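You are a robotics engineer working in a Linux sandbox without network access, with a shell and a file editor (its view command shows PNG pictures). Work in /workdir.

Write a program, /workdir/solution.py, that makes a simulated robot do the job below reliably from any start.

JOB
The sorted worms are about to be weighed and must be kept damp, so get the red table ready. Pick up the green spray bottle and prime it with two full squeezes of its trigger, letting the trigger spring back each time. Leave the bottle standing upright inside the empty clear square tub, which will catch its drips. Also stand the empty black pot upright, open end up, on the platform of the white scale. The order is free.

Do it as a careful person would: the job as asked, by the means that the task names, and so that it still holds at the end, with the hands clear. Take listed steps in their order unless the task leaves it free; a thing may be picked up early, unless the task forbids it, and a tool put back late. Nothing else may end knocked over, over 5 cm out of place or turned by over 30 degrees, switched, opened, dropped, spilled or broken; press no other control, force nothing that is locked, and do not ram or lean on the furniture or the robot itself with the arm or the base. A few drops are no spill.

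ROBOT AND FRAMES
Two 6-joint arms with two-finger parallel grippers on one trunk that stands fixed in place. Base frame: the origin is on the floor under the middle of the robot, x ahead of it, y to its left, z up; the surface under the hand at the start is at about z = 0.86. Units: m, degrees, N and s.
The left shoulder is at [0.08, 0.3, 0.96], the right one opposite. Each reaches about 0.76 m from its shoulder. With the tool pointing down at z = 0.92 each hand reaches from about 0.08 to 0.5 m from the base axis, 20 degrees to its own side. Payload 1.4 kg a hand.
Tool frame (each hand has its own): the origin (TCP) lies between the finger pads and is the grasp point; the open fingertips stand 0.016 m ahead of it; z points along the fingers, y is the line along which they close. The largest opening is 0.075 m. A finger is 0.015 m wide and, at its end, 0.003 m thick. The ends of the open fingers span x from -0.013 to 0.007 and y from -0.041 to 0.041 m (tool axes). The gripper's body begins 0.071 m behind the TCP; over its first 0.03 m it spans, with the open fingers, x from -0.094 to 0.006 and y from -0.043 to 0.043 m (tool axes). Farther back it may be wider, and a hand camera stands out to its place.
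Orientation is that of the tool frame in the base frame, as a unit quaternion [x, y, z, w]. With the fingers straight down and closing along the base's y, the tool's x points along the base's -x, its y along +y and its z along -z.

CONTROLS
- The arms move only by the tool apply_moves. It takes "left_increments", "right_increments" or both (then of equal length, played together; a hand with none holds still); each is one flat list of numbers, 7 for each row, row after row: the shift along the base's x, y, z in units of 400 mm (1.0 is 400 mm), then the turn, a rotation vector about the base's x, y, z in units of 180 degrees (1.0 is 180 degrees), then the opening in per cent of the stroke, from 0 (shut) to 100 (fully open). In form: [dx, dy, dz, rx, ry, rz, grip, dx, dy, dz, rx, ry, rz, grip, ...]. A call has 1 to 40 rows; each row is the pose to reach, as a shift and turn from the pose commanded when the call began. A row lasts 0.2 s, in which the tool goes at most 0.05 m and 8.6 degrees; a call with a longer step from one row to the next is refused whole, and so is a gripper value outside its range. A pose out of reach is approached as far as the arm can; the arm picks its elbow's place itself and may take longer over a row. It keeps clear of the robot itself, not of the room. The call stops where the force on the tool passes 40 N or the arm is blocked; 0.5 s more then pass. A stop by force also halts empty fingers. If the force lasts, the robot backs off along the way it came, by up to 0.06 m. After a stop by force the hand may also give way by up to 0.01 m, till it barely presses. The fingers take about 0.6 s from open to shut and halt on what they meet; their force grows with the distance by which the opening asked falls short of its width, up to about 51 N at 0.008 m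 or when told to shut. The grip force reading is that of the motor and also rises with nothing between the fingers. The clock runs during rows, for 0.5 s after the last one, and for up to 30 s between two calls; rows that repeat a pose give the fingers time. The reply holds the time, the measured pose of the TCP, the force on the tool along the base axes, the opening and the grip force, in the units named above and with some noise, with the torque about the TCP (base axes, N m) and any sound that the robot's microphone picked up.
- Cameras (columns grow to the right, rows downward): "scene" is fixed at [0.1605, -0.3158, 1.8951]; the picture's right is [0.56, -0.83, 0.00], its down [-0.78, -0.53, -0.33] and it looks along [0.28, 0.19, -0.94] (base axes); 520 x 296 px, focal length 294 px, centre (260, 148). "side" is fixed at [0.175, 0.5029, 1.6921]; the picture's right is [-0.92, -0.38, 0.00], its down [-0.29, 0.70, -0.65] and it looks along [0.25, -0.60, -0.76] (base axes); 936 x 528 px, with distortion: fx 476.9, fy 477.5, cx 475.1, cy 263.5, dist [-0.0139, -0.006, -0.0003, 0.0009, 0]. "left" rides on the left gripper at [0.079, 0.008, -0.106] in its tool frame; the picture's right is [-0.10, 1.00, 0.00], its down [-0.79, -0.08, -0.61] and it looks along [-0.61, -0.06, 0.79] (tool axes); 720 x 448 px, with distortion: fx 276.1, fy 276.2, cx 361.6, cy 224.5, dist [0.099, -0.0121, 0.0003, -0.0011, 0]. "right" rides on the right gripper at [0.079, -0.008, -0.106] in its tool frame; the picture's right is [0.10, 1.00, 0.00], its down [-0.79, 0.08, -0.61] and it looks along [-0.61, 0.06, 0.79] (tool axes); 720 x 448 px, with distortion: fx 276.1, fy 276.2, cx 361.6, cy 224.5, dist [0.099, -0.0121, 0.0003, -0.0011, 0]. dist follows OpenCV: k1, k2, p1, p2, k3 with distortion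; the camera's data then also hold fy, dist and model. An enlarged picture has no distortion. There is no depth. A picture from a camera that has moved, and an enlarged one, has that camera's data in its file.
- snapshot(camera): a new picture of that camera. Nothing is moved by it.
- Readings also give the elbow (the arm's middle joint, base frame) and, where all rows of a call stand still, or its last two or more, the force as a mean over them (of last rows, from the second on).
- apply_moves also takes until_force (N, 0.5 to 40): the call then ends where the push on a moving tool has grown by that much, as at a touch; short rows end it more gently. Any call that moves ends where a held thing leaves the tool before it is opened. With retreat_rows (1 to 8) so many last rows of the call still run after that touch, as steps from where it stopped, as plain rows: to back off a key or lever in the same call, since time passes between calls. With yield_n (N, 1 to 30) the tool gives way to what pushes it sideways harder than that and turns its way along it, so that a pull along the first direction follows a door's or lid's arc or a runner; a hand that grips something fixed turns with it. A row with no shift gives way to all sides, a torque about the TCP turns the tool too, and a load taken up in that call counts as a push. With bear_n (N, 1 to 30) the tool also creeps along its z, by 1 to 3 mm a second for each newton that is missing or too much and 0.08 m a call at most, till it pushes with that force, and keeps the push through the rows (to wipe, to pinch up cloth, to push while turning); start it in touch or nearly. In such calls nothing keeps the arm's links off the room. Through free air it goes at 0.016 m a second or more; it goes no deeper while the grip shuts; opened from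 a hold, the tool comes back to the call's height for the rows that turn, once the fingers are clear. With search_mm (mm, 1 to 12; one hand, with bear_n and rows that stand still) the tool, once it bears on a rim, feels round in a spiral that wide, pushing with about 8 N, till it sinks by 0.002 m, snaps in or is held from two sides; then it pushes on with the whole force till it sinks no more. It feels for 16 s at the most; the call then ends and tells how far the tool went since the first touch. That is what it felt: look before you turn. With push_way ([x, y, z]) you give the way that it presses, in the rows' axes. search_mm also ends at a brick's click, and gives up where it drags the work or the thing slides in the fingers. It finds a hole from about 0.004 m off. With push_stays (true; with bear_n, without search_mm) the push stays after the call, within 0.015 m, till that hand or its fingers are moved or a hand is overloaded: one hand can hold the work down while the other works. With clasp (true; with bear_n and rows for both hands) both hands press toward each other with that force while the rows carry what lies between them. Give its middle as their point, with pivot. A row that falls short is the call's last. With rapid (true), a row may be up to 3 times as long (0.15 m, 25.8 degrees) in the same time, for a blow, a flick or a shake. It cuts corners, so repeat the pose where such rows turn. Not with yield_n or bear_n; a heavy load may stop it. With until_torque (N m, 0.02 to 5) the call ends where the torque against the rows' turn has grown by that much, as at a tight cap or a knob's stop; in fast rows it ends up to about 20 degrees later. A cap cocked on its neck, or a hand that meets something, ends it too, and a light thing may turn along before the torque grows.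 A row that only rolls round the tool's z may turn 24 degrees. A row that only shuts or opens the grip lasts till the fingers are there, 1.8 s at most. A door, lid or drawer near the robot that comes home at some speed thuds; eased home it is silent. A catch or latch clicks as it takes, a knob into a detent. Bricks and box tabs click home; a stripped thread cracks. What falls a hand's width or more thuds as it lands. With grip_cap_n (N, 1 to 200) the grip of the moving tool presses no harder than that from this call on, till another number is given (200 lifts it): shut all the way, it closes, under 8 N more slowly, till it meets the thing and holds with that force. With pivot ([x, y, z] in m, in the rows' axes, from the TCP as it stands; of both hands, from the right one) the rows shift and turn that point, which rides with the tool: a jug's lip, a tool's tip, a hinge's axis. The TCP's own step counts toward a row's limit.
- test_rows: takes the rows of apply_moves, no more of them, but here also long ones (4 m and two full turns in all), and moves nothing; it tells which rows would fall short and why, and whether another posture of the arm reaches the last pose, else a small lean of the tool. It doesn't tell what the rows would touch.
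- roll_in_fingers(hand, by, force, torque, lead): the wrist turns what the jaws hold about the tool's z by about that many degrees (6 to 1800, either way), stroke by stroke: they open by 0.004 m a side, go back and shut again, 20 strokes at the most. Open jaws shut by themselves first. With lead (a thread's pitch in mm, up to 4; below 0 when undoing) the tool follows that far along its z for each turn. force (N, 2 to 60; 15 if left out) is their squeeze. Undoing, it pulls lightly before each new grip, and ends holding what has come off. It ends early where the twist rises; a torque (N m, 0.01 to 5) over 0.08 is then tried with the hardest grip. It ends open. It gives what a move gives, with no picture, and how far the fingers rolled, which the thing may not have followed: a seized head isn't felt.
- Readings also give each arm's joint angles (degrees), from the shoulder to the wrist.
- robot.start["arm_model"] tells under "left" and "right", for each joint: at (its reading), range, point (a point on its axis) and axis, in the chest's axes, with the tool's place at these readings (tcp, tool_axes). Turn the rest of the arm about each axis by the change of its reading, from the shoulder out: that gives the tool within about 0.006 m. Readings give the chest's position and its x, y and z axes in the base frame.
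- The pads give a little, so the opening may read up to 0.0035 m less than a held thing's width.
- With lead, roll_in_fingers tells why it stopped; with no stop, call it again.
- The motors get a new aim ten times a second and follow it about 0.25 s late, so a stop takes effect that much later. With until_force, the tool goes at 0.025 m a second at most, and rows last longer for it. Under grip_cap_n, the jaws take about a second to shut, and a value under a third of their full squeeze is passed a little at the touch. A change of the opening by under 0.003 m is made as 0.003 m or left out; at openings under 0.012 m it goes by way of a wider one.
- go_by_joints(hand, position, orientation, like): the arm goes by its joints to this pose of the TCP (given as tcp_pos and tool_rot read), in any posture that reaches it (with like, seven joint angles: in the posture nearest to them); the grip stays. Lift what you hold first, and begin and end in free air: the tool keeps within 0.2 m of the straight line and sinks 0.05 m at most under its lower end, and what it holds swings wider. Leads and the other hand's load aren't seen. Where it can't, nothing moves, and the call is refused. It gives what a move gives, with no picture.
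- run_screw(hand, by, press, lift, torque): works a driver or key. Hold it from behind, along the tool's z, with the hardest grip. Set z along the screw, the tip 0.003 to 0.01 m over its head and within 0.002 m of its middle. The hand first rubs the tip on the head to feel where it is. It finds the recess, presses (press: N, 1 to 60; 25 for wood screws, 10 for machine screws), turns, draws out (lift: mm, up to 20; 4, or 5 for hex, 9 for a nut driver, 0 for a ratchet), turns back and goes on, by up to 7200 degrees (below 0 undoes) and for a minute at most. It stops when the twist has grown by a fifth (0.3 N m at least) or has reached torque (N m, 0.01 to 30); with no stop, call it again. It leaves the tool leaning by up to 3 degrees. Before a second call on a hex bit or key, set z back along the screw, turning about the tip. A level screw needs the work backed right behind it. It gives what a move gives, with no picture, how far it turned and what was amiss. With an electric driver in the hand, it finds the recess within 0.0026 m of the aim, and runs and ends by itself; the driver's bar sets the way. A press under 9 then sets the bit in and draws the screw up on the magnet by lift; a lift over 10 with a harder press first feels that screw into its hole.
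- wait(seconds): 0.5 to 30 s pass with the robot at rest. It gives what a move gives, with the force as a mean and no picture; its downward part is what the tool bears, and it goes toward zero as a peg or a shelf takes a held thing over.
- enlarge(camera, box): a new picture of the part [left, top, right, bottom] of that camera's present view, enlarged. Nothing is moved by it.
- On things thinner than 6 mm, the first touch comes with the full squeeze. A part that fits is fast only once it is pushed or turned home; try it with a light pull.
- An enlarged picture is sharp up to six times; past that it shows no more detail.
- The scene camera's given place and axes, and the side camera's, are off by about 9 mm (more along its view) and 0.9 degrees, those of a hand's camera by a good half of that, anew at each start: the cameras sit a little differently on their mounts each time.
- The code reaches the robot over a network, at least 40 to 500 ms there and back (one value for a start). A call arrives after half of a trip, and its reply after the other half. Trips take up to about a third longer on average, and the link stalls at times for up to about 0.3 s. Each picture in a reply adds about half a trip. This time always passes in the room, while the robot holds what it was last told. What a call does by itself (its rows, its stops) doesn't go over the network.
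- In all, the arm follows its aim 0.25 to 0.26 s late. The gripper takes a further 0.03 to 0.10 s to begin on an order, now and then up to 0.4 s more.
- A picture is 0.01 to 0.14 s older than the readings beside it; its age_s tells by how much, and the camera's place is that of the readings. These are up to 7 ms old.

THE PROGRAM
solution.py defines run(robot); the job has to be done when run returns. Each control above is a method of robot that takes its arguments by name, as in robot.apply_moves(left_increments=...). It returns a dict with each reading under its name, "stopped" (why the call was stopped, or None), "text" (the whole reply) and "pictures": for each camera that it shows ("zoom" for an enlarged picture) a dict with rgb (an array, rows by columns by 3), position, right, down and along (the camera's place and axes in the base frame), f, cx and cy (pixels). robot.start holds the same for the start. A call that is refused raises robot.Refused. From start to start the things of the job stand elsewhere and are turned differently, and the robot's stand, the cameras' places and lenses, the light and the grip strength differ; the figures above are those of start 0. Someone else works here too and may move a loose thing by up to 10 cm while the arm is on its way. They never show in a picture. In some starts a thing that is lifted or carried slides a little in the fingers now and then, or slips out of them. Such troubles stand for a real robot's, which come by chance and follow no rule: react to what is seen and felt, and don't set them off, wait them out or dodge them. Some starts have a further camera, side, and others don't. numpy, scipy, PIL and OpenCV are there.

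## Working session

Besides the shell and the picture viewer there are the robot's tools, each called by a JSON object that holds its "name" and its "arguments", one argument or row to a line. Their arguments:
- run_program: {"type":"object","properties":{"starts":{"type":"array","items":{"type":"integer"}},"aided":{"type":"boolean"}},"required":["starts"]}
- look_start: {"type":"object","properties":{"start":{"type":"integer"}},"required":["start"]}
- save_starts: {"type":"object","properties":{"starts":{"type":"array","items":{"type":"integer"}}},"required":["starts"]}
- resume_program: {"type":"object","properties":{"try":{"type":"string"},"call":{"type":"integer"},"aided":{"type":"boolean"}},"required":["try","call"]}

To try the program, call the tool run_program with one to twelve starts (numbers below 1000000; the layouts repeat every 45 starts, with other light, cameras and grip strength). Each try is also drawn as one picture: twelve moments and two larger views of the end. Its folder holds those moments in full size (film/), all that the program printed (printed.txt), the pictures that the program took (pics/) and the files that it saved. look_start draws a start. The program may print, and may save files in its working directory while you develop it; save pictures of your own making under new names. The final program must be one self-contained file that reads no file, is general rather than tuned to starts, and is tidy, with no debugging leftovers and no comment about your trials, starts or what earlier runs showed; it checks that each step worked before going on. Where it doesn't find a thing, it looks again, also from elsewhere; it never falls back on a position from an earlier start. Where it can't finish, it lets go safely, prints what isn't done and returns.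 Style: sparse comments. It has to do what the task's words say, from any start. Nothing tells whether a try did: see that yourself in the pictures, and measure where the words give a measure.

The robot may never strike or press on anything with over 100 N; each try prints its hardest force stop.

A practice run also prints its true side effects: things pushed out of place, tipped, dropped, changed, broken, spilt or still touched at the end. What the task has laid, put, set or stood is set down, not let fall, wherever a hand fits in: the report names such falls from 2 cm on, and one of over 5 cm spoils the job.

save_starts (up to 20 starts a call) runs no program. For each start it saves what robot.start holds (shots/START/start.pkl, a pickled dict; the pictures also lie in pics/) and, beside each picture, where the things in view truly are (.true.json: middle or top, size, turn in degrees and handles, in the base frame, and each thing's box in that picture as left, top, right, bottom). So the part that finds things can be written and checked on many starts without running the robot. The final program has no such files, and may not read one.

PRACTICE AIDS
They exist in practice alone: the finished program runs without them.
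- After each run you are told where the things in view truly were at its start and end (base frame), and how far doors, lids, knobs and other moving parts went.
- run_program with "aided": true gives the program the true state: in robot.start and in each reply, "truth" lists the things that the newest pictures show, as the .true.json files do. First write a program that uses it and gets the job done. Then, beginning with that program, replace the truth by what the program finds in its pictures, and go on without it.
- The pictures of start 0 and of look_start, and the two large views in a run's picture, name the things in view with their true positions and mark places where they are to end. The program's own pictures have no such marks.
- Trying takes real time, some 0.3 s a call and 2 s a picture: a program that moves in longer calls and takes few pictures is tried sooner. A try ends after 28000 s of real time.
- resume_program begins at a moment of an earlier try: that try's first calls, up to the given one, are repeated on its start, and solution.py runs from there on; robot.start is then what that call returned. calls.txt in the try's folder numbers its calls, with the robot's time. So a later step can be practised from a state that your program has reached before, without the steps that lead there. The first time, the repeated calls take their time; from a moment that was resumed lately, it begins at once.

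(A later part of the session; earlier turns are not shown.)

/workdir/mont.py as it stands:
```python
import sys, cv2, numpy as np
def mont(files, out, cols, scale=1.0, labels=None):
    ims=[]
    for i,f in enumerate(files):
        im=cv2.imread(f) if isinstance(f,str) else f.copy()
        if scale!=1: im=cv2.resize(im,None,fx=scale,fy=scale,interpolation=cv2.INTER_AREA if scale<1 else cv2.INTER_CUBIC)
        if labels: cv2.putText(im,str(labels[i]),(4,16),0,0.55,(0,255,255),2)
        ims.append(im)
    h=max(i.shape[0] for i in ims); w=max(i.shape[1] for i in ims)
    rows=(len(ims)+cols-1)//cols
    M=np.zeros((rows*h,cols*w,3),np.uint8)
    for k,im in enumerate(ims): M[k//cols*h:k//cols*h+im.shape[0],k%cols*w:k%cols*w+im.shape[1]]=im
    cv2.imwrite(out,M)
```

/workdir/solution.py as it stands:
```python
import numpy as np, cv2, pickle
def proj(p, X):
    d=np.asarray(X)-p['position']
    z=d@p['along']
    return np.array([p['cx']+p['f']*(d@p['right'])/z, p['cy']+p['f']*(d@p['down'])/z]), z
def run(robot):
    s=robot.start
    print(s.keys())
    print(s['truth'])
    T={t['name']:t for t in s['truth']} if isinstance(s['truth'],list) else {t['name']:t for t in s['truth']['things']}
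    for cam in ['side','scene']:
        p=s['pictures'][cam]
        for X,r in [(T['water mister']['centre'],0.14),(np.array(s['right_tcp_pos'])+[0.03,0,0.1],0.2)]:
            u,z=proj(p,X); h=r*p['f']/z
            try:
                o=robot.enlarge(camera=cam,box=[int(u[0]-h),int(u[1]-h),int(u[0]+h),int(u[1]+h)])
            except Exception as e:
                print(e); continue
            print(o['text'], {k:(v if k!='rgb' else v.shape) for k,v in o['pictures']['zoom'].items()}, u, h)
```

{"name": "run_program", "arguments": {
  "starts": [1,7,12],
  "aided": true
}}

```text
start 1: the program ran to its end; ended at 2 s after 4 calls; force stops 0; side effects: none; picture: runs/004_start1/film.png
truly, at the start (base frame, m): water mister middle [0.824, -0.174, 0.972], turned -100.0 degrees; water mister trigger middle [0.83, -0.143, 1.04], turned to -0.0 degrees (shut 0.0, open 20.0); weigh tub top [0.535, -0.436, 0.864], turned 11.0 degrees; black pot middle [0.481, 0.341, 0.936], turned -45.0 degrees; scale platform top [0.713, 0.089, 0.889], turned 105.0 degrees; clear weighing tub middle [0.535, -0.436, 0.899], turned 11.0 degrees
truly, at the end (base frame, m): water mister middle [0.824, -0.174, 0.972], turned -100.0 degrees; water mister trigger middle [0.83, -0.143, 1.04], turned to -0.0 degrees (shut 0.0, open 20.0); weigh tub top [0.535, -0.436, 0.864], turned 11.0 degrees; black pot middle [0.481, 0.341, 0.936], turned -45.0 degrees; scale platform top [0.713, 0.089, 0.889], turned 105.0 degrees; clear weighing tub middle [0.535, -0.436, 0.899], turned 11.0 degrees
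truly, parts that move: water mister trigger turns from 0 (shut) to 20 (open) degrees: -0 at the start, -0 to -0 on the way, -0 at the end
orce', 'left_joint angles', 'left_elbow', 'right_tcp_pos', 'right_tool_rot', 'right_ft_force', 'right_wrist_torque', 'right_opening', 'right_grasp_force', 'right_joint angles', 'right_elbow', 'chest position', 'chest axes', 'truth', 'pictures', 'arm_model'])
[{'name': 'water mister', 'centre': [0.824, -0.174, 0.972], 'size': [0.099, 0.052, 0.225], 'yaw': -100.0, 'tilt': 0, 'foot_top_z': [0.86, 1.085]}, {'name': 'water mister trigger', 'centre': [0.83, -0.143, 1.04], 'handles': [[0.831, -0.137, 1.035]], 'moves': 'turns', 'axis': [-0.99, 0.17, 0.0], 'pivot': [0.829, -0.148, 1.063], 'now': -0.0, 'shut_open': [0.0, 20.0]}, {'name': 'weigh tub', 'top': [0.535, -0.436, 0.864], 'size': [0.154, 0.154], 'yaw': 11.0}, {'name': 'black pot', 'centre': [0.481, 0.341, 0.936], 'size': [0.132, 0.129, 0.153], 'yaw': -45.0, 'tilt': 0, 'foot_top_z': [0.86, 1.013]}, {'name': 'scale platform', 'top': [0.713, 0.089, 0.889], 'size': [0.2, 0.136], 'yaw': 105.0}, {'name': 'clear weighing tub', 'centre': [0.535, -0.436, 0.899], 'size': [0.184, 0.184, 0.078], 'yaw': 11.0, 'tilt': 0, 'foot_top_z': [0.86, 0.938]}]
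3.98 times; it has an f, cx and cy of its own {'position': array([0.3514, 1.0141, 1.8014]), 'right': array([-0.9909, -0.1347,  0.    ]), 'down': array([-0.082 ,  0.6032, -0.7934]), 'along': array([ 0.1068, -0.7861, -0.6088]), 'f': 2798.5, 'cx': 1050.7, 'cy': 447.9, 'age_s': 0.017, 'rgb': (526, 936, 3)} [329.59737847 217.54086255] 66.08128531201899
2.86 times; it has an f, cx and cy of its own {'position': array([0.3514, 1.0141, 1.8014]), 'right': array([-0.9909, -0.1347,  0.    ]), 'down': array([-0.082 ,  0.6032, -0.7934]), 'along': array([ 0.1068, -0.7861, -0.6088]), 'f': 2009.6, 'cx': 216.5, 'cy': 452.8, 'age_s': 0.049, 'rgb': (526, 936, 3)} [563.09434777 197.69524274] 91.97843507367217
4.77 times; it has an f, cx and cy of its own {'position': array([0.5156, 0.2943, 1.9502]), 'right': array([-0.9994,  0.0349,  0.    ]), 'down': array([ 0.0331,  0.9479, -0.3168]), 'along': array([-0.0111, -0.3166, -0.9485]), 'f': 1135.6, 'cx': 606.1, 'cy': 281.7, 'age_s': 0.027, 'rgb': (296, 520, 3)} [188.01795084 120.54313918] 31.049819512785767
3.44 times; it has an f, cx and cy of its own {'position': array([0.5156, 0.2943, 1.9502]), 'right': array([-0.9994,  0.0349,  0.    ]), 'down': array([ 0.0331,  0.9479, -0.3168]), 'along': array([-0.0111, -0.3166, -0.9485]), 'f': 818.7, 'cx': 146.4, 'cy': 344.2, 'age_s': 0.049, 'rgb': (296, 520, 3)} [293.95283762  91.43376854] 43.01579722154294

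start 7: the program ran to its end; ended at 2 s after 4 calls; force stops 0; side effects: none; picture: runs/004_start7/film.png
truly, at the start (base frame, m): water mister middle [0.571, -0.08, 0.972], turned 127.0 degrees; water mister trigger middle [0.589, -0.104, 1.04], turned to -0.0 degrees (shut 0.0, open 20.0); weigh tub top [0.374, -0.199, 0.864], turned -12.0 degrees; black pot middle [0.429, 0.246, 0.936], turned 49.0 degrees; scale platform top [0.628, 0.213, 0.889], turned 79.0 degrees; clear weighing tub middle [0.374, -0.199, 0.899], turned -12.0 degrees; scale middle [0.651, 0.209, 0.875], turned 79.0 degrees; tare key middle [0.734, 0.276, 0.882], slid to -0.0 (shut 0.0, open 0.002); scale power key middle [0.704, 0.117, 0.882], slid to -0.0 (shut 0.0, open 0.002)
truly, at the end (base frame, m): water mister middle [0.571, -0.08, 0.972], turned 127.0 degrees; water mister trigger middle [0.589, -0.104, 1.04], turned to -0.0 degrees (shut 0.0, open 20.0); weigh tub top [0.374, -0.199, 0.864], turned -12.0 degrees; black pot middle [0.429, 0.246, 0.936], turned 49.0 degrees; scale platform top [0.628, 0.213, 0.889], turned 79.0 degrees; clear weighing tub middle [0.374, -0.199, 0.899], turned -12.0 degrees; scale middle [0.651, 0.209, 0.875], turned 79.0 degrees; tare key middle [0.734, 0.276, 0.882], slid to -0.0 (shut 0.0, open 0.002); scale power key middle [0.704, 0.117, 0.882], slid to -0.0 (shut 0.0, open 0.002)
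truly, parts that move: water mister trigger turns from 0 (shut) to 20 (open) degrees: -0 at the start, -0 to -0 on the way, -0 at the end; tare key slides from 0 (shut) to 2 (open) mm: -0 at the start, -0 to -0 on the way, -0 at the end; scale power key slides from 0 (shut) to 2 (open) mm: -0 at the start, -0 to -0 on the way, -0 at the end
 -0.11, 1.035]], 'moves': 'turns', 'axis': [0.8, 0.6, 0.0], 'pivot': [0.587, -0.101, 1.063], 'now': -0.0, 'shut_open': [0.0, 20.0]}, {'name': 'weigh tub', 'top': [0.374, -0.199, 0.864], 'size': [0.154, 0.154], 'yaw': -12.0}, {'name': 'black pot', 'centre': [0.429, 0.246, 0.936], 'size': [0.132, 0.129, 0.153], 'yaw': 49.0, 'tilt': 0, 'foot_top_z': [0.86, 1.013]}, {'name': 'scale platform', 'top': [0.628, 0.213, 0.889], 'size': [0.2, 0.136], 'yaw': 79.0}, {'name': 'clear weighing tub', 'centre': [0.374, -0.199, 0.899], 'size': [0.184, 0.184, 0.078], 'yaw': -12.0, 'tilt': 0, 'foot_top_z': [0.86, 0.938]}, {'name': 'scale', 'centre': [0.651, 0.209, 0.875], 'size': [0.21, 0.193, 0.03], 'yaw': 79.0, 'tilt': 0, 'foot_top_z': [0.86, 0.89]}, {'name': 'tare key', 'centre': [0.734, 0.276, 0.882], 'handles': [[0.734, 0.276, 0.884]], 'moves': 'slides', 'axis': [0.0, 0.0, -1.0], 'now': -0.0, 'shut_open': [0.0, 0.002]}, {'name': 'scale power key', 'centre': [0.704, 0.117, 0.882], 'handles': [[0.704, 0.117, 0.884]], 'moves': 'slides', 'axis': [0.0, 0.0, -1.0], 'now': -0.0, 'shut_open': [0.0, 0.002]}]
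3.18 times; it has an f, cx and cy of its own {'position': array([0.802 , 0.5498, 1.6275]), 'right': array([-0.8435,  0.5371,  0.    ]), 'down': array([ 0.379 ,  0.5952, -0.7085]), 'along': array([-0.3806, -0.5977, -0.7057]), 'f': 1738.7, 'cx': 737.8, 'cy': 259.5, 'age_s': 0.035, 'rgb': (526, 936, 3)} [390.56012039 264.68824511] 82.52561791158901
2.56 times; it has an f, cx and cy of its own {'position': array([0.802 , 0.5498, 1.6275]), 'right': array([-0.8435,  0.5371,  0.    ]), 'down': array([ 0.379 ,  0.5952, -0.7085]), 'along': array([-0.3806, -0.5977, -0.7057]), 'f': 1396.3, 'cx': 767.5, 'cy': 470.5, 'age_s': 0.033, 'rgb': (526, 936, 3)} [359.23207934 183.35608287] 102.64294210815022
3.84 times; it has an f, cx and cy of its own {'position': array([ 0.2472, -0.1155,  1.8713]), 'right': array([ 0.776 , -0.6308,  0.    ]), 'down': array([-0.616 , -0.7578, -0.2153]), 'along': array([ 0.1358,  0.1671, -0.9765]), 'f': 981.0, 'cx': 19.7, 'cy': 184.5, 'age_s': 0.013, 'rgb': (296, 520, 3)} [322.93595105 138.99624665] 38.497073724589946
2.53 times; it has an f, cx and cy of its own {'position': array([ 0.2472, -0.1155,  1.8713]), 'right': array([ 0.776 , -0.6308,  0.    ]), 'down': array([-0.616 , -0.7578, -0.2153]), 'along': array([ 0.1358,  0.1671, -0.9765]), 'f': 645.6, 'cx': 13.3, 'cy': 32.9, 'age_s': 0.044, 'rgb': (296, 520, 3)} [358.11673548 194.22162009] 58.61169967153792

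start 12: the program ran to its end; ended at 1 s after 4 calls; force stops 0; side effects: none; picture: runs/004_start12/film.png
truly, at the start (base frame, m): water mister middle [0.74, -0.225, 0.972], turned 173.0 degrees; water mister trigger middle [0.771, -0.229, 1.04], turned to -0.0 degrees (shut 0.0, open 20.0); weigh tub top [0.455, -0.407, 0.864], turned -31.0 degrees; black pot middle [0.448, 0.197, 0.936], turned -10.0 degrees; scale platform top [0.671, 0.046, 0.889], turned 67.0 degrees; clear weighing tub middle [0.455, -0.407, 0.899], turned -31.0 degrees; scale power key middle [0.724, -0.065, 0.882], slid to -0.0 (shut 0.0, open 0.002); scale middle [0.693, 0.036, 0.875], turned 67.0 degrees
truly, at the end (base frame, m): water mister middle [0.74, -0.225, 0.972], turned 173.0 degrees; water mister trigger middle [0.771, -0.229, 1.04], turned to -0.0 degrees (shut 0.0, open 20.0); weigh tub top [0.455, -0.407, 0.864], turned -31.0 degrees; black pot middle [0.448, 0.197, 0.936], turned -10.0 degrees; scale platform top [0.671, 0.046, 0.889], turned 67.0 degrees; clear weighing tub middle [0.455, -0.407, 0.899], turned -31.0 degrees; scale power key middle [0.724, -0.065, 0.882], slid to -0.0 (shut 0.0, open 0.002); scale middle [0.693, 0.036, 0.875], turned 67.0 degrees
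truly, parts that move: water mister trigger turns from 0 (shut) to 20 (open) degrees: -0 at the start, -0 to -0 on the way, -0 at the end; scale power key slides from 0 (shut) to 2 (open) mm: -0 at the start, -0 to -0 on the way, -0 at the end
ize': [0.099, 0.052, 0.225], 'yaw': 173.0, 'tilt': 0, 'foot_top_z': [0.86, 1.085]}, {'name': 'water mister trigger', 'centre': [0.771, -0.229, 1.04], 'handles': [[0.778, -0.23, 1.035]], 'moves': 'turns', 'axis': [0.13, 0.99, 0.0], 'pivot': [0.767, -0.229, 1.063], 'now': -0.0, 'shut_open': [0.0, 20.0]}, {'name': 'weigh tub', 'top': [0.455, -0.407, 0.864], 'size': [0.154, 0.154], 'yaw': -31.0}, {'name': 'black pot', 'centre': [0.448, 0.197, 0.936], 'size': [0.132, 0.129, 0.153], 'yaw': -10.0, 'tilt': 0, 'foot_top_z': [0.86, 1.013]}, {'name': 'scale platform', 'top': [0.671, 0.046, 0.889], 'size': [0.2, 0.136], 'yaw': 67.0}, {'name': 'clear weighing tub', 'centre': [0.455, -0.407, 0.899], 'size': [0.184, 0.184, 0.078], 'yaw': -31.0, 'tilt': 0, 'foot_top_z': [0.86, 0.938]}, {'name': 'scale power key', 'centre': [0.724, -0.065, 0.882], 'handles': [[0.724, -0.065, 0.884]], 'moves': 'slides', 'axis': [0.0, 0.0, -1.0], 'now': -0.0, 'shut_open': [0.0, 0.002]}, {'name': 'scale', 'centre': [0.693, 0.036, 0.875], 'size': [0.21, 0.193, 0.03], 'yaw': 67.0, 'tilt': 0, 'foot_top_z': [0.86, 0.89]}]
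4.70 times; it has an f, cx and cy of its own {'position': array([-0.3276, -0.992 ,  2.1879]), 'right': array([ 0.7682, -0.6403,  0.    ]), 'down': array([-0.452 , -0.5423, -0.7083]), 'along': array([ 0.4535,  0.5441, -0.7059]), 'f': 3300.8, 'cx': -146.9, 'cy': 335.4, 'age_s': 0.048, 'rgb': (526, 936, 3)} [606.53719273 248.60843009] 55.92728307605695
3.00 times; it has an f, cx and cy of its own {'position': array([-0.3276, -0.992 ,  2.1879]), 'right': array([ 0.7682, -0.6403,  0.    ]), 'down': array([-0.452 , -0.5423, -0.7083]), 'along': array([ 0.4535,  0.5441, -0.7059]), 'f': 2112.2, 'cx': 364.5, 'cy': 136.5, 'age_s': 0.021, 'rgb': (526, 936, 3)} [509.71427392 305.78741417] 87.50766524514012
3.12 times; it has an f, cx and cy of its own {'position': array([0.7302, 0.516 , 1.6735]), 'right': array([-0.9596,  0.2813,  0.    ]), 'down': array([ 0.1968,  0.6713, -0.7146]), 'along': array([-0.201 , -0.6857, -0.6996]), 'f': 1052.5, 'cx': 492.1, 'cy': 143.3, 'age_s': 0.049, 'rgb': (296, 520, 3)} [186.18256458 149.96100231] 47.4389040541846
2.29 times; it has an f, cx and cy of its own {'position': array([0.7302, 0.516 , 1.6735]), 'right': array([-0.9596,  0.2813,  0.    ]), 'down': array([ 0.1968,  0.6713, -0.7146]), 'along': array([-0.201 , -0.6857, -0.6996]), 'f': 775.1, 'cx': 192.3, 'cy': 197.3, 'age_s': 0.036, 'rgb': (296, 520, 3)} [289.67490033 127.32340462] 64.36988575136088
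```

```bash
cd /workdir; ls -R runs/004_start1; cat runs/004_start1/calls.txt; python3 -c "
from mont import *
import glob
fs=[]
for s in [1,7,12]: fs+=sorted(glob.glob(f'runs/004_start{s}/pics/*zoom*.png'))[:2]
print(fs)
ims=[cv2.imread(f)[:,200:736] for f in fs]
mont(ims[0::2]+ims[1::2],'view/a.png',3,1)
"
```

```text
runs/004_start1:
calls.txt
film
film.png
pics
printed.txt
solution.py

runs/004_start1/film:
00_0s.png
01_0s.png
02_0s.png
03_0s.png
04_0s.png
05_0s.png
06_2s.png
07_2s.png
08_2s.png
09_2s.png
10_2s.png
11_2s.png

runs/004_start1/pics:
000_left.json
000_left.png
000_right.json
000_right.png
000_scene.json
000_scene.png
000_side.json
000_side.png
001_zoom.json
001_zoom.png
002_zoom.json
002_zoom.png
003_zoom.json
003_zoom.png
004_zoom.json
004_zoom.png
1 0.2 s enlarge
2 0.8 s enlarge
3 1.3 s enlarge
4 1.8 s enlarge
['runs/004_start1/pics/001_zoom.png', 'runs/004_start1/pics/002_zoom.png', 'runs/004_start7/pics/001_zoom.png', 'runs/004_start7/pics/002_zoom.png', 'runs/004_start12/pics/001_zoom.png', 'runs/004_start12/pics/002_zoom.png']
```

View /workdir/view/a.png

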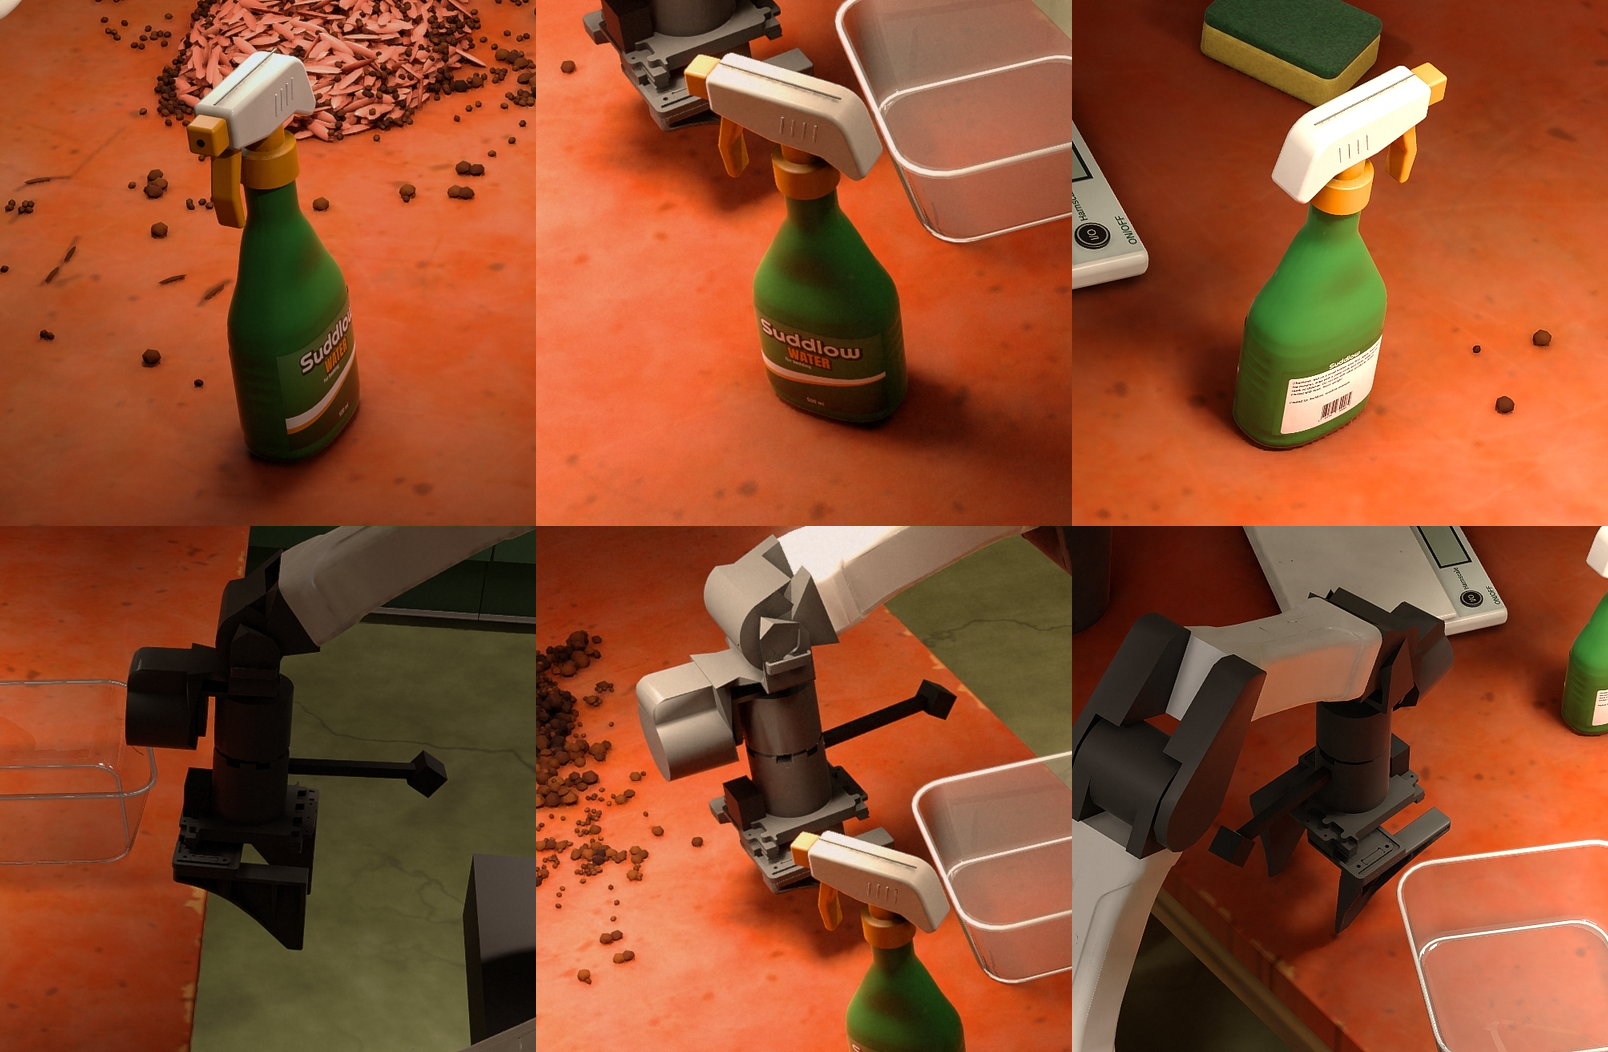

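```bash
cd /workdir; cat > kin.py <<'E'
import numpy as np
from scipy.spatial.transform import Rotation as Rot
def rot(axis, a):
    x,y,z=axis; c,s=np.cos(a),np.sin(a); C=1-c
    return np.array([[c+x*x*C,x*y*C-z*s,x*z*C+y*s],[y*x*C+z*s,c+y*y*C,y*z*C-x*s],[z*x*C-y*s,z*y*C+x*s,c+z*z*C]])
def logm(R):
    v=np.array([R[2,1]-R[1,2],R[0,2]-R[2,0],R[1,0]-R[0,1]])/2
    s=np.linalg.norm(v); c=(np.trace(R)-1)/2
    if s<1e-4 and c<0: return Rot.from_matrix(R).as_rotvec()
    return v*(np.arctan2(s,c)/s if s>1e-9 else 1)
class Kin:
    def __init__(s,start,hand):
        m=start['arm_model'][hand]; k=[0,1,3,4,5,6]
        C=np.array(start['chest axes']).T; o=np.array(start['chest position'])
        s.q0=np.radians(np.array(m['at'])[k]); s.lim=np.radians(np.array(m['range'])[k])
        s.pt=np.array(m['point'])[k]@C.T+o; ax=np.array(m['axis'])[k]@C.T; s.ax=ax/np.linalg.norm(ax,axis=1)[:,None]
        s.p0=C@m['tcp']+o; s.R0=Rot.from_matrix(C@np.array(m['tool_axes']).T).as_matrix()
    def fk(s,q,full=False):
        R=np.eye(3); t=np.zeros(3); P=[];A=[]
        for i in range(6):
            P.append(R@s.pt[i]+t); A.append(R@s.ax[i])
            Ri=rot(s.ax[i],q[i]-s.q0[i]); t=t+R@(s.pt[i]-Ri@s.pt[i]); R=R@Ri
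        if full: return R@s.p0+t,R@s.R0,np.array(P),np.array(A)
        return R@s.p0+t,R@s.R0
    def ik(s,p,R,q,margin=0.0,it=40):
        q=np.array(q,float)
        for _ in range(it):
            pp,RR,P,A=s.fk(q,True)
            e=np.r_[p-pp,0.2*logm(R@RR.T)]
            if e@e<1e-8: break
            J=np.vstack([np.cross(A,pp-P).T,0.2*A.T])
            d=J.T@np.linalg.solve(J@J.T+(1e-5+0.05*e@e)*np.eye(6),e)
            q=np.clip(q+d*min(1,0.5/np.abs(d).max()),s.lim[:,0]+margin,s.lim[:,1]-margin)
        return q,np.sqrt(e@e)
def tool(heading,pitch,roll=0):
    """heading of z (deg), pitch below horizontal; roll 0: x is down when level, -heading when down"""
    h,p=np.radians([heading,pitch])
    z=np.array([np.cos(h)*np.cos(p),np.sin(h)*np.cos(p),-np.sin(p)]); y=np.array([-np.sin(h),np.cos(h),0])
    return np.column_stack([np.cross(y,z),y,z])@rot([0,0,1],np.radians(roll))
E
python3 -c "
from kin import *
import pickle
d=pickle.load(open('shots/0/start.pkl','rb'))
K=Kin(d,'right')
print(np.round(K.R0,2), np.round(tool(0,90),2), np.round(tool(0,0),2))
q0=np.radians([0,50,80,0,90,0])
for z in [0.93,1.01,1.06]:
  for pitch in [-10,0,10,20,30,45,60,90]:
    o=[]
    for roll in [0,90]:
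      ok=[x for x in np.arange(0.2,0.9,0.005) if K.ik(np.array([x,-0.3,z]),tool(0,pitch,roll),q0)[1]<1e-3]
      o.append((round(min(ok)-.06,3),round(max(ok)-.06,3)) if ok else None)
    print(z,pitch,o)
print(np.degrees(K.ik(np.array([0.7,-0.3,1.01]),tool(0,0),q0)[0]))
"

```

```text
[[-1.   -0.    0.02]
 [-0.    1.    0.  ]
 [-0.02  0.   -1.  ]] [[-1.  0.  0.]
 [ 0.  1.  0.]
 [-0.  0. -1.]] [[ 0.  0.  1.]
 [ 0.  1.  0.]
 [-1.  0.  0.]]
0.93 -10 [(np.float64(0.55), np.float64(0.78)), (np.float64(0.58), np.float64(0.765))]
0.93 0 [(np.float64(0.39), np.float64(0.775)), (np.float64(0.485), np.float64(0.77))]
0.93 10 [(np.float64(0.315), np.float64(0.76)), (np.float64(0.14), np.float64(0.77))]
0.93 20 [(np.float64(0.205), np.float64(0.735)), (np.float64(0.14), np.float64(0.755))]
0.93 30 [(np.float64(0.165), np.float64(0.705)), (np.float64(0.14), np.float64(0.735))]
0.93 45 [(np.float64(0.14), np.float64(0.645)), (np.float64(0.14), np.float64(0.685))]
0.93 60 [(np.float64(0.14), np.float64(0.575)), (np.float64(0.14), np.float64(0.62))]
0.93 90 [(np.float64(0.14), np.float64(0.43)), (np.float64(0.14), np.float64(0.475))]
1.01 -10 [(np.float64(0.335), np.float64(0.775)), (np.float64(0.485), np.float64(0.77))]
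1.01 0 [(np.float64(0.235), np.float64(0.765)), (np.float64(0.325), np.float64(0.77))]
1.01 10 [(np.float64(0.205), np.float64(0.745)), (np.float64(0.165), np.float64(0.76))]
1.01 20 [(np.float64(0.16), np.float64(0.715)), (np.float64(0.16), np.float64(0.74))]
1.01 30 [(np.float64(0.14), np.float64(0.675)), (np.float64(0.15), np.float64(0.71))]
1.01 45 [(np.float64(0.14), np.float64(0.61)), (np.float64(0.14), np.float64(0.655))]
1.01 60 [(np.float64(0.14), np.float64(0.535)), (np.float64(0.14), np.float64(0.585))]
1.01 90 [(np.float64(0.14), np.float64(0.335)), (np.float64(0.15), np.float64(0.375))]
1.06 -10 [(np.float64(0.235), np.float64(0.77)), (np.float64(0.315), np.float64(0.765))]
1.06 0 [(np.float64(0.21), np.float64(0.755)), (np.float64(0.215), np.float64(0.765))]
1.06 10 [(np.float64(0.165), np.float64(0.73)), (np.float64(0.165), np.float64(0.75))]
1.06 20 [(np.float64(0.14), np.float64(0.695)), (np.float64(0.16), np.float64(0.725))]
1.06 30 [(np.float64(0.14), np.float64(0.65)), (np.float64(0.155), np.float64(0.69))]
1.06 45 [(np.float64(0.14), np.float64(0.575)), (np.float64(0.14), np.float64(0.625))]
1.06 60 [(np.float64(0.14), np.float64(0.5)), (np.float64(0.14), np.float64(0.55))]
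1.06 90 [None, None]
[ 1.07036845e-02  3.64884333e+01  9.52256104e+01 -4.17123239e+01
  9.00108691e+01  7.29051585e-03]
```

```bash
cd /workdir; cat > mot.py <<'E'
class Arm:
    def __init__(s,robot,hand):
        s.robot=robot; s.hand=hand; s.kin=Kin(robot.start,hand); s.read(robot.start)
        s.cp,s.cR=s.p.copy(),s.R.copy(); s.grip=100
    def read(s,o):
        h=s.hand; s.last=o
        s.p=np.array(o[h+'_tcp_pos']); s.q=np.radians(np.array(o[h+'_joint angles'])[[0,1,3,4,5,6]])
        s.R=Rot.from_quat(o[h+'_tool_rot']).as_matrix(); s.opening=o[h+'_opening']; s.force=np.array(o[h+'_ft_force'])
    def play(s,poses,grip=None,**kw):
        if grip is not None: s.grip=grip
        for i in range(0,len(poses),40):
            part=poses[i:i+40]; rows=[]
            for p,R in part: rows+=[*((p-s.cp)/0.4),*(logm(R@s.cR.T)/np.pi),s.grip]
            o=s.robot.apply_moves(**{s.hand+'_increments':[float(v) for v in rows]},**kw)
            s.read(o); s.cp,s.cR=part[-1]
            if o['stopped']:
                print('STOP',o['stopped']); s.cp,s.cR=s.p.copy(),s.R.copy(); break
        return o
    def line(s,p,R=None,step=0.03,turn=6,hold=0,**kw):
        R=s.cR if R is None else R; p=np.array(p,float); w=logm(R@s.cR.T)
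        n=max(1,int(np.ceil(max(np.linalg.norm(p-s.cp)/step,np.degrees(np.linalg.norm(w))/turn))))
        poses=[(s.cp+(p-s.cp)*t,Rot.from_rotvec(w*t).as_matrix()@s.cR) for t in np.arange(1,n+1)/n]
        return s.play(poses+poses[-1:]*hold,**kw)
    def joint(s,p,R,seed=None,**kw):
        q0=s.kin.ik(s.cp,s.cR,s.q)[0]; q1,e=s.kin.ik(np.array(p),R,q0 if seed is None else seed,it=100)
        print('joint',s.hand,np.round(np.degrees(q1)),round(e,4))
        for n in range(2,200):
            poses=[s.kin.fk(q0+(q1-q0)*t) for t in np.arange(0,n+1)/n]
            if all(np.linalg.norm(a[0]-b[0])<0.035 and np.linalg.norm(logm(a[1]@b[1].T))<0.12 for a,b in zip(poses,poses[1:])): break
        return s.play(poses[1:],**kw)
def cam_in_tool(start,hand):
    p=start['pictures'][hand]; R=Rot.from_quat(start[hand+'_tool_rot']).as_matrix()
    return R.T@(p['position']-start[hand+'_tcp_pos']), R.T@np.column_stack([p['right'],p['down'],p['along']])
def proj(p, X):
    d=np.asarray(X)-p['position']
    z=d@p['along']
    return np.array([p['cx']+p['f']*(d@p['right'])/z, p['cy']+p['f']*(d@p['down'])/z]), z
def zoom(robot,cam,p,X,r):
    u,z=proj(p,X); h=r*p['f']/z; H,W=p['rgb'].shape[:2]
    return robot.enlarge(camera=cam,box=[int(max(0,u[0]-h)),int(max(0,u[1]-h)),int(min(W,u[0]+h)),int(min(H,u[1]+h))])['pictures']['zoom']
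E
cat > e1.py <<'E'
import pickle
def run(robot):
    s=robot.start
    T={t['name']:t for t in s['truth']}
    R=Arm(robot,'right'); L=Arm(robot,'left')
    b=np.array(T['water mister']['centre'])
    o=R.line(R.cp+[-0.03,0,0.14]); print(o['text'],list(o['pictures']))
    o=L.line(L.cp+[0,0,0.17])
    c,C=cam_in_tool(s,'right'); print(c,C)
    for hd,dist,z in [(-5,0.2,1.04),(-5,0.25,1.0)]:
        Rt=tool(hd+37,0,-90)
        if (Rt@C)[1,2]>0.3: Rt=tool(hd+37,0,90)
        print('along',(Rt@C)[:,2])
        pc=np.array([b[0],b[1],z])-dist*np.array([np.cos(np.radians(hd)),np.sin(np.radians(hd)),0])
        o=R.joint(pc-Rt@c,Rt); print(R.cp,R.p,np.degrees(logm(R.R@R.cR.T)),R.force)
        p=robot.snapshot(camera='right')['pictures']['right']
        zoom(robot,'right',p,b+[0,0,0.07],0.08)
        zoom(robot,'right',p,b+[0,0,0.0],0.14)
    zoom(robot,'side',s['pictures']['side'],R.p-0.05*R.R[:,2],0.13)
    zoom(robot,'scene',s['pictures']['scene'],R.p-0.05*R.R[:,2],0.13)
E
cat kin.py mot.py e1.py > solution.py
```

```text
(no output)
```

{"name": "run_program", "arguments": {
  "starts": [0],
  "aided": true
}}

```text
start 0: the program crashed; ended at 4 s after 3 calls; force stops 0; side effects: none; picture: runs/005_start0/film.png
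truly, at the start (base frame, m): water mister middle [0.727, -0.163, 0.972], turned -95.0 degrees; water mister trigger middle [0.73, -0.132, 1.04], turned to -0.0 degrees (shut 0.0, open 20.0); weigh tub top [0.421, -0.44, 0.864], turned -55.0 degrees; black pot middle [0.512, 0.267, 0.936], turned -154.0 degrees; scale platform top [0.487, 0.019, 0.889], turned -61.0 degrees; clear weighing tub middle [0.421, -0.44, 0.899], turned -55.0 degrees; tare key middle [0.446, -0.097, 0.882], slid to -0.0 (shut 0.0, open 0.002); scale power key middle [0.367, 0.044, 0.882], slid to -0.0 (shut 0.0, open 0.002); scale middle [0.466, 0.007, 0.875], turned -61.0 degrees
truly, at the end (base frame, m): water mister middle [0.727, -0.163, 0.972], turned -95.0 degrees; water mister trigger middle [0.73, -0.132, 1.04], turned to -0.0 degrees (shut 0.0, open 20.0); weigh tub top [0.421, -0.44, 0.864], turned -55.0 degrees; black pot middle [0.512, 0.267, 0.936], turned -154.0 degrees; scale platform top [0.487, 0.019, 0.889], turned -61.0 degrees; clear weighing tub middle [0.421, -0.44, 0.899], turned -55.0 degrees; tare key middle [0.446, -0.097, 0.882], slid to -0.0 (shut 0.0, open 0.002); scale power key middle [0.367, 0.044, 0.882], slid to -0.0 (shut 0.0, open 0.002); scale middle [0.466, 0.007, 0.875], turned -61.0 degrees
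truly, parts that move: water mister trigger turns from 0 (shut) to 20 (open) degrees: -0 at the start, -0 to -0 on the way, -0 at the end; tare key slides from 0 (shut) to 2 (open) mm: -0 at the start, -0 to -0 on the way, -0 at the end; scale power key slides from 0 (shut) to 2 (open) mm: -0 at the start, -0 to -0 on the way, -0 at the end
time: 1.4
left_tcp_pos: [0.3057, 0.3015, 0.889]
left_tool_rot: [0.003, 1.0, 0.003, 0.001]
left_ft_force: [0.1, -0.6, 0.5]
left_wrist_torque: [-0.02, 0.0, 0.04]
left_opening: 0.0749
left_grasp_force: 0.1
left_joint angles: [0.0, 7.6, 0.0, 117.7, 54.7, 90.3, -0.3]
left_elbow: [0.115, 0.3001, 1.2218]
right_tcp_pos: [0.4855, -0.2989, 0.9403]
right_tool_rot: [-0.002, 1.0, 0.002, 0.001]
right_ft_force: [-4.8, -0.6, -3.0]
right_wrist_torque: [0.02, -0.04, 0.03]
right_opening: 0.0749
right_grasp_force: 0.1
right_joint angles: [0.1, 50.1, 0.0, 42.0, 87.8, 89.8, -0.2]
right_elbow: [0.2821, -0.3, 1.1289]
right hand out of reach, approached as far as the arm can: row 3 (row 3: joint 4 at its end (1 is at the shoulder); short by 0.025 m and 0.0 degrees)
right joints allow a turn about the tool's z of: [120.0, -120.0]
chest position: [-0.0001, -0.0001, 0.96]
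chest axes: [[1.0, 0.0, 0.0], [0.0, 1.0, 0.0], [0.0, 0.0, 1.0]] []
[ 0.07983993 -0.00765427 -0.10642283] [[ 9.77086746e-02 -7.87888383e-01 -6.07960597e-01]
 [ 9.95201648e-01  7.76379501e-02  5.92965298e-02]
 [ 4.84733899e-04 -6.10863417e-01  7.91774478e-01]]
along [ 0.99363287 -0.09600328  0.05929653]
joint right [-1. 91.  2. 52. 42. 74.] 0.2421
Traceback (most recent call last):
  File "solution.py", line 94, in run
    o=R.joint(pc-Rt@c,Rt); print(R.cp,R.p,np.degrees(logm(R.R@R.cR.T)),R.force)
  File "solution.py", line 69, in joint
    return s.play(poses[1:],**kw)
           ~~~~~~^^^^^^^^^^^^^^^^
  File "solution.py", line 53, in play
    o=s.robot.apply_moves(**{s.hand+'_increments':[float(v) for v in rows]},**kw)
Refused: row 1 steps farther than a row can; nothing moved
```

```bash
cd /workdir; cat > kin.py <<'E'
import numpy as np
from scipy.spatial.transform import Rotation as Rot
norm=np.linalg.norm
def rot(axis, a):
    x,y,z=axis; c,s=np.cos(a),np.sin(a); C=1-c
    return np.array([[c+x*x*C,x*y*C-z*s,x*z*C+y*s],[y*x*C+z*s,c+y*y*C,y*z*C-x*s],[z*x*C-y*s,z*y*C+x*s,c+z*z*C]])
def expm(w):
    a=norm(w)
    return rot(np.asarray(w)/a,a) if a>1e-9 else np.eye(3)
def logm(R):
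    return Rot.from_matrix(R).as_rotvec()
def rz(deg):
    return rot((0,0,1),np.radians(deg))
def tool(heading,pitch,roll=0):
    return rz(heading)@rot((0,1,0),np.radians(90+pitch))@rz(roll)
class Kin:
    def __init__(s,start,hand):
        m=start['arm_model'][hand]; P=np.array(m['point'])@np.array(start['chest axes'])+start['chest position']
        tcp=np.array(m['tcp'])@np.array(start['chest axes'])+start['chest position']; A=np.array(m['tool_axes'])
        s.base=np.array([P[0,0],P[0,1],P[1,2]]); s.l0=norm(P[1,:2]-P[0,:2])
        s.l1=norm(P[3]-P[1]); s.l2=norm(P[4]-P[3])
        wrist=P[6]+A[2]*((P[5]-P[6])@A[2]); s.l3=norm(wrist-P[4]); s.off=A@(tcp-wrist)
        s.bend=np.degrees(np.arccos((P[3]-P[1])@(P[4]-P[3])/s.l1/s.l2))-m['at'][3]
        r=np.array(m['range'])
        s.lim=np.array([[-140,140],r[1],[0,r[3,1]+s.bend],r[4]-s.bend,r[5]-90,r[6]],float)
    def ik(s,p,R):
        w=p-R@s.off-s.base; yaw=np.degrees(np.arctan2(w[1],w[0])); Y=rz(yaw); z=Y.T@R[:,2]
        side=np.arcsin(np.clip(z[1],-1,1)); lean=np.arctan2(z[0],z[2])
        if lean<-1: lean+=2*np.pi
        u=np.hypot(w[0],w[1])-s.l0-s.l3*np.sin(lean); v=w[2]-s.l3*np.cos(lean); d=np.hypot(u,v)
        e=np.arccos(np.clip((d*d-s.l1**2-s.l2**2)/(2*s.l1*s.l2),-1,1))
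        a=np.arctan2(u,v)-np.arctan2(s.l2*np.sin(e),s.l1+s.l2*np.cos(e))
        M=(Y@rot((0,1,0),lean)@rot((1,0,0),-side)).T@R
        q=np.r_[yaw,np.degrees([a,e,lean-a-e,side,np.arctan2(M[1,0],M[0,0])])]
        room=np.minimum(q-s.lim[:,0],s.lim[:,1]-q); room[2]=min((s.l1+s.l2-d)*1000,s.lim[2,1]-q[2])
        return q,room.min()
    def fk(s,q,links=False):
        a=np.radians(np.cumsum(q[1:4])); Y=rz(q[0])
        P=np.cumsum([[s.l0,0,0]]+[[l*np.sin(t),0,l*np.cos(t)] for l,t in zip((s.l1,s.l2,s.l3),a)],axis=0)@Y.T+s.base
        R=Y@rot((0,1,0),a[2])@rot((1,0,0),-np.radians(q[4]))@rz(q[5])
        return (P[3]+R@s.off,R,P) if links else (P[3]+R@s.off,R)
E
python3 - <<'E'
import re
t=open('/workdir/mot.py').read()
t=t.replace("s.q=np.radians(np.array(o[h+'_joint angles'])[[0,1,3,4,5,6]])","s.q=o[h+'_joint angles']")
t=t.replace("""        q0=s.kin.ik(s.cp,s.cR,s.q)[0]; q1,e=s.kin.ik(np.array(p),R,q0 if seed is None else seed,it=100)
        print('joint',s.hand,np.round(np.degrees(q1)),round(e,4))""","""        q0=s.kin.ik(s.cp,s.cR)[0]; q1,e=s.kin.ik(np.array(p),R)
        print('joint',s.hand,np.round(q1),round(e,1))""")
t=t.replace("""            if o['stopped']:""","""            if 'out of reach' in o['text']: print([l for l in o['text'].split('\\n') if 'reach' in l])
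            if o['stopped']:""")
open('/workdir/mot.py','w').write(t)
E
python3 -c "
from kin import *
import pickle
for s in [0,3,7]:
  d=pickle.load(open(f'shots/{s}/start.pkl','rb'))
  for h in ['left','right']:
    K=Kin(d,h); p=np.array(d[h+'_tcp_pos']); R=Rot.from_quat(d[h+'_tool_rot']).as_matrix()
    q,m=K.ik(p,R); print(np.round(q,1),m,d[h+'_joint angles'],np.round(K.fk(q)[0]-p,5),np.round(logm(K.fk(q)[1]@R.T),5))
print(K.__dict__)
print(np.round(tool(0,90),2),np.round(tool(0,0),2))
q=np.array([20,30,60,10,50,70.]);print(K.ik(*K.fk(q)))
"
sed -i 's/o=R.line(R.cp+\[-0.03,0,0.14\]); print(o\[.text.\],list(o\[.pictures.\]))/o=R.line(R.cp+[0,0,0.15],tool(0,60))/; s/o=L.line(L.cp+\[0,0,0.17\])/o=L.line(L.cp+[0,0,0.13])/' e1.py; cat kin.py mot.py e1.py > solution.py
```

```text
[  0.    7.5 103.9  68.4   0.3   0.4] 33.36676683809954 [0.0, 7.6, 0.0, 117.7, 54.7, 90.3, -0.3] [0. 0. 0.] [0. 0. 0.]
[ 0.1 51.6 37.  90.4  0.2 -0.2] 11.326758280684288 [0.1, 51.6, 0.0, 50.8, 76.7, 89.8, -0.2] [0. 0. 0.] [ 0. -0. -0.]
[2.000e-01 4.900e+00 7.360e+01 1.015e+02 1.000e-01 4.000e-01] 0.253655370655693 [-0.3, 4.8, 0.0, 87.4, 87.7, 90.1, -0.3] [-0.  0.  0.] [0. 0. 0.]
[-36.3   1.4  77.1 101.5   0.4 -35.9] 0.24794554156817128 [-36.2, 1.5, 0.0, 90.8, 87.8, 89.6, -35.9] [ 0. -0.  0.] [-0. -0.  0.]
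[16.5 25.9 79.9 73.8  0.3 16.5] 28.024876499084883 [-16.5, 25.8, 0.0, 93.8, 59.9, 90.3, -16.5] [0. 0. 0.] [ 0. -0. -0.]
[-0.  51.8 37.2 90.4 -0.1 -0.2] 11.321870046841397 [0.0, 51.9, 0.0, 50.9, 76.7, 90.1, -0.2] [0. 0. 0.] [-0.  0. -0.]
{'base': array([ 0.06  , -0.3001,  0.9601]), 'l0': np.float64(0.020000000000000004), 'l1': np.float64(0.26400640143754095), 'l2': np.float64(0.2522419671664491), 'l3': np.float64(0.07397930671535094), 'off': array([4.40629931e-02, 2.92091540e-06, 1.66317957e-01]), 'bend': np.float64(-13.740144221309109), 'lim': array([[-140.        ,  140.        ],
       [ -88.        ,  118.        ],
       [   0.        ,  161.25985578],
       [ -74.25985578,  101.74014422],
       [ -88.        ,   88.        ],
       [-118.        ,  118.        ]])}
[[-1.  0.  0.]
 [ 0.  1.  0.]
 [-0.  0. -1.]] [[ 0.  0.  1.]
 [ 0.  1.  0.]
 [-1.  0.  0.]]
(array([20., 30., 60., 10., 50., 70.]), np.float64(37.99999999999999))
```

{"name": "run_program", "arguments": {
  "starts": [0],
  "aided": true
}}

```text
start 0: the program ran to its end; ended at 11 s after 12 calls; force stops 0; side effects: none; picture: runs/006_start0/film.png
truly, at the start (base frame, m): water mister middle [0.727, -0.163, 0.972], turned -95.0 degrees; water mister trigger middle [0.73, -0.132, 1.04], turned to -0.0 degrees (shut 0.0, open 20.0); weigh tub top [0.421, -0.44, 0.864], turned -55.0 degrees; black pot middle [0.512, 0.267, 0.936], turned -154.0 degrees; scale platform top [0.487, 0.019, 0.889], turned -61.0 degrees; clear weighing tub middle [0.421, -0.44, 0.899], turned -55.0 degrees; tare key middle [0.446, -0.097, 0.882], slid to -0.0 (shut 0.0, open 0.002); scale power key middle [0.367, 0.044, 0.882], slid to -0.0 (shut 0.0, open 0.002); scale middle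 [0.466, 0.007, 0.875], turned -61.0 degrees
truly, at the end (base frame, m): water mister middle [0.727, -0.163, 0.972], turned -95.0 degrees; water mister trigger middle [0.73, -0.132, 1.04], turned to -0.0 degrees (shut 0.0, open 20.0); weigh tub top [0.421, -0.44, 0.864], turned -55.0 degrees; black pot middle [0.512, 0.267, 0.936], turned -154.0 degrees; scale platform top [0.487, 0.019, 0.889], turned -61.0 degrees; tare key middle [0.446, -0.097, 0.882], slid to -0.0 (shut 0.0, open 0.002); scale middle [0.466, 0.007, 0.875], turned -61.0 degrees; scale power key middle [0.367, 0.044, 0.882], slid to -0.0 (shut 0.0, open 0.002); sponge middle [0.9, 0.04, 0.876]; clear weighing tub middle [0.421, -0.44, 0.899], turned -55.0 degrees; big lamp cord middle [0.864, -0.261, 1.347]
truly, parts that move: water mister trigger turns from 0 (shut) to 20 (open) degrees: -0 at the start, -0 to -0 on the way, -0 at the end; tare key slides from 0 (shut) to 2 (open) mm: -0 at the start, -0 to -0 on the way, -0 at the end; scale power key slides from 0 (shut) to 2 (open) mm: -0 at the start, -0 to -0 on the way, -0 at the end; small lamp turns from -30 (shut) to 30 (open) degrees: 0 at the start, 0 to 0 on the way, 0 at the end
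[ 0.07983993 -0.00765427 -0.10642283] [[ 9.77086746e-02 -7.87888383e-01 -6.07960597e-01]
 [ 9.95201648e-01  7.76379501e-02  5.92965298e-02]
 [ 4.84733899e-04 -6.10863417e-01  7.91774478e-01]]
along [ 0.99363287 -0.09600328  0.05929653]
joint right [  2.  39.  79. -28.  30.  90.] 28.0
[ 0.66032145 -0.15688144  1.04765427] [ 0.6609 -0.1602  1.0557] [-0.18016392 -0.82625399 -0.3845666 ] [1.  0.1 3.4]
along [ 0.99363287 -0.09600328  0.05929653]
joint right [  3.  35.  97. -42.  29.  90.] 28.0
[ 0.61051172 -0.15252365  1.00765427] [ 0.6117 -0.1542  0.9989] [-0.21344359  0.95227295  0.22927789] [ 8.8 -1.3 -3.2]
```

```bash
cd /workdir; ls runs/006_start0/pics/*.png; python3 -c "
from mont import *
import glob
fs=sorted(glob.glob('runs/006_start0/pics/*.png'))[4:]
ims=[cv2.imread(f) for f in fs]
ims=[cv2.rotate(i,cv2.ROTATE_90_COUNTERCLOCKWISE) for i in ims[:6]]
mont([ims[i] for i in [0,1,2,4]],'view/a.png',4,1)
mont(fs[6:],'view/b.png',2,1)
"
```

```text
runs/006_start0/pics/000_left.png
runs/006_start0/pics/000_right.png
runs/006_start0/pics/000_scene.png
runs/006_start0/pics/000_side.png
runs/006_start0/pics/005_right.png
runs/006_start0/pics/006_zoom.png
runs/006_start0/pics/007_zoom.png
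runs/006_start0/pics/009_right.png
runs/006_start0/pics/010_zoom.png
runs/006_start0/pics/011_zoom.png
runs/006_start0/pics/012_zoom.png
runs/006_start0/pics/013_zoom.png
```

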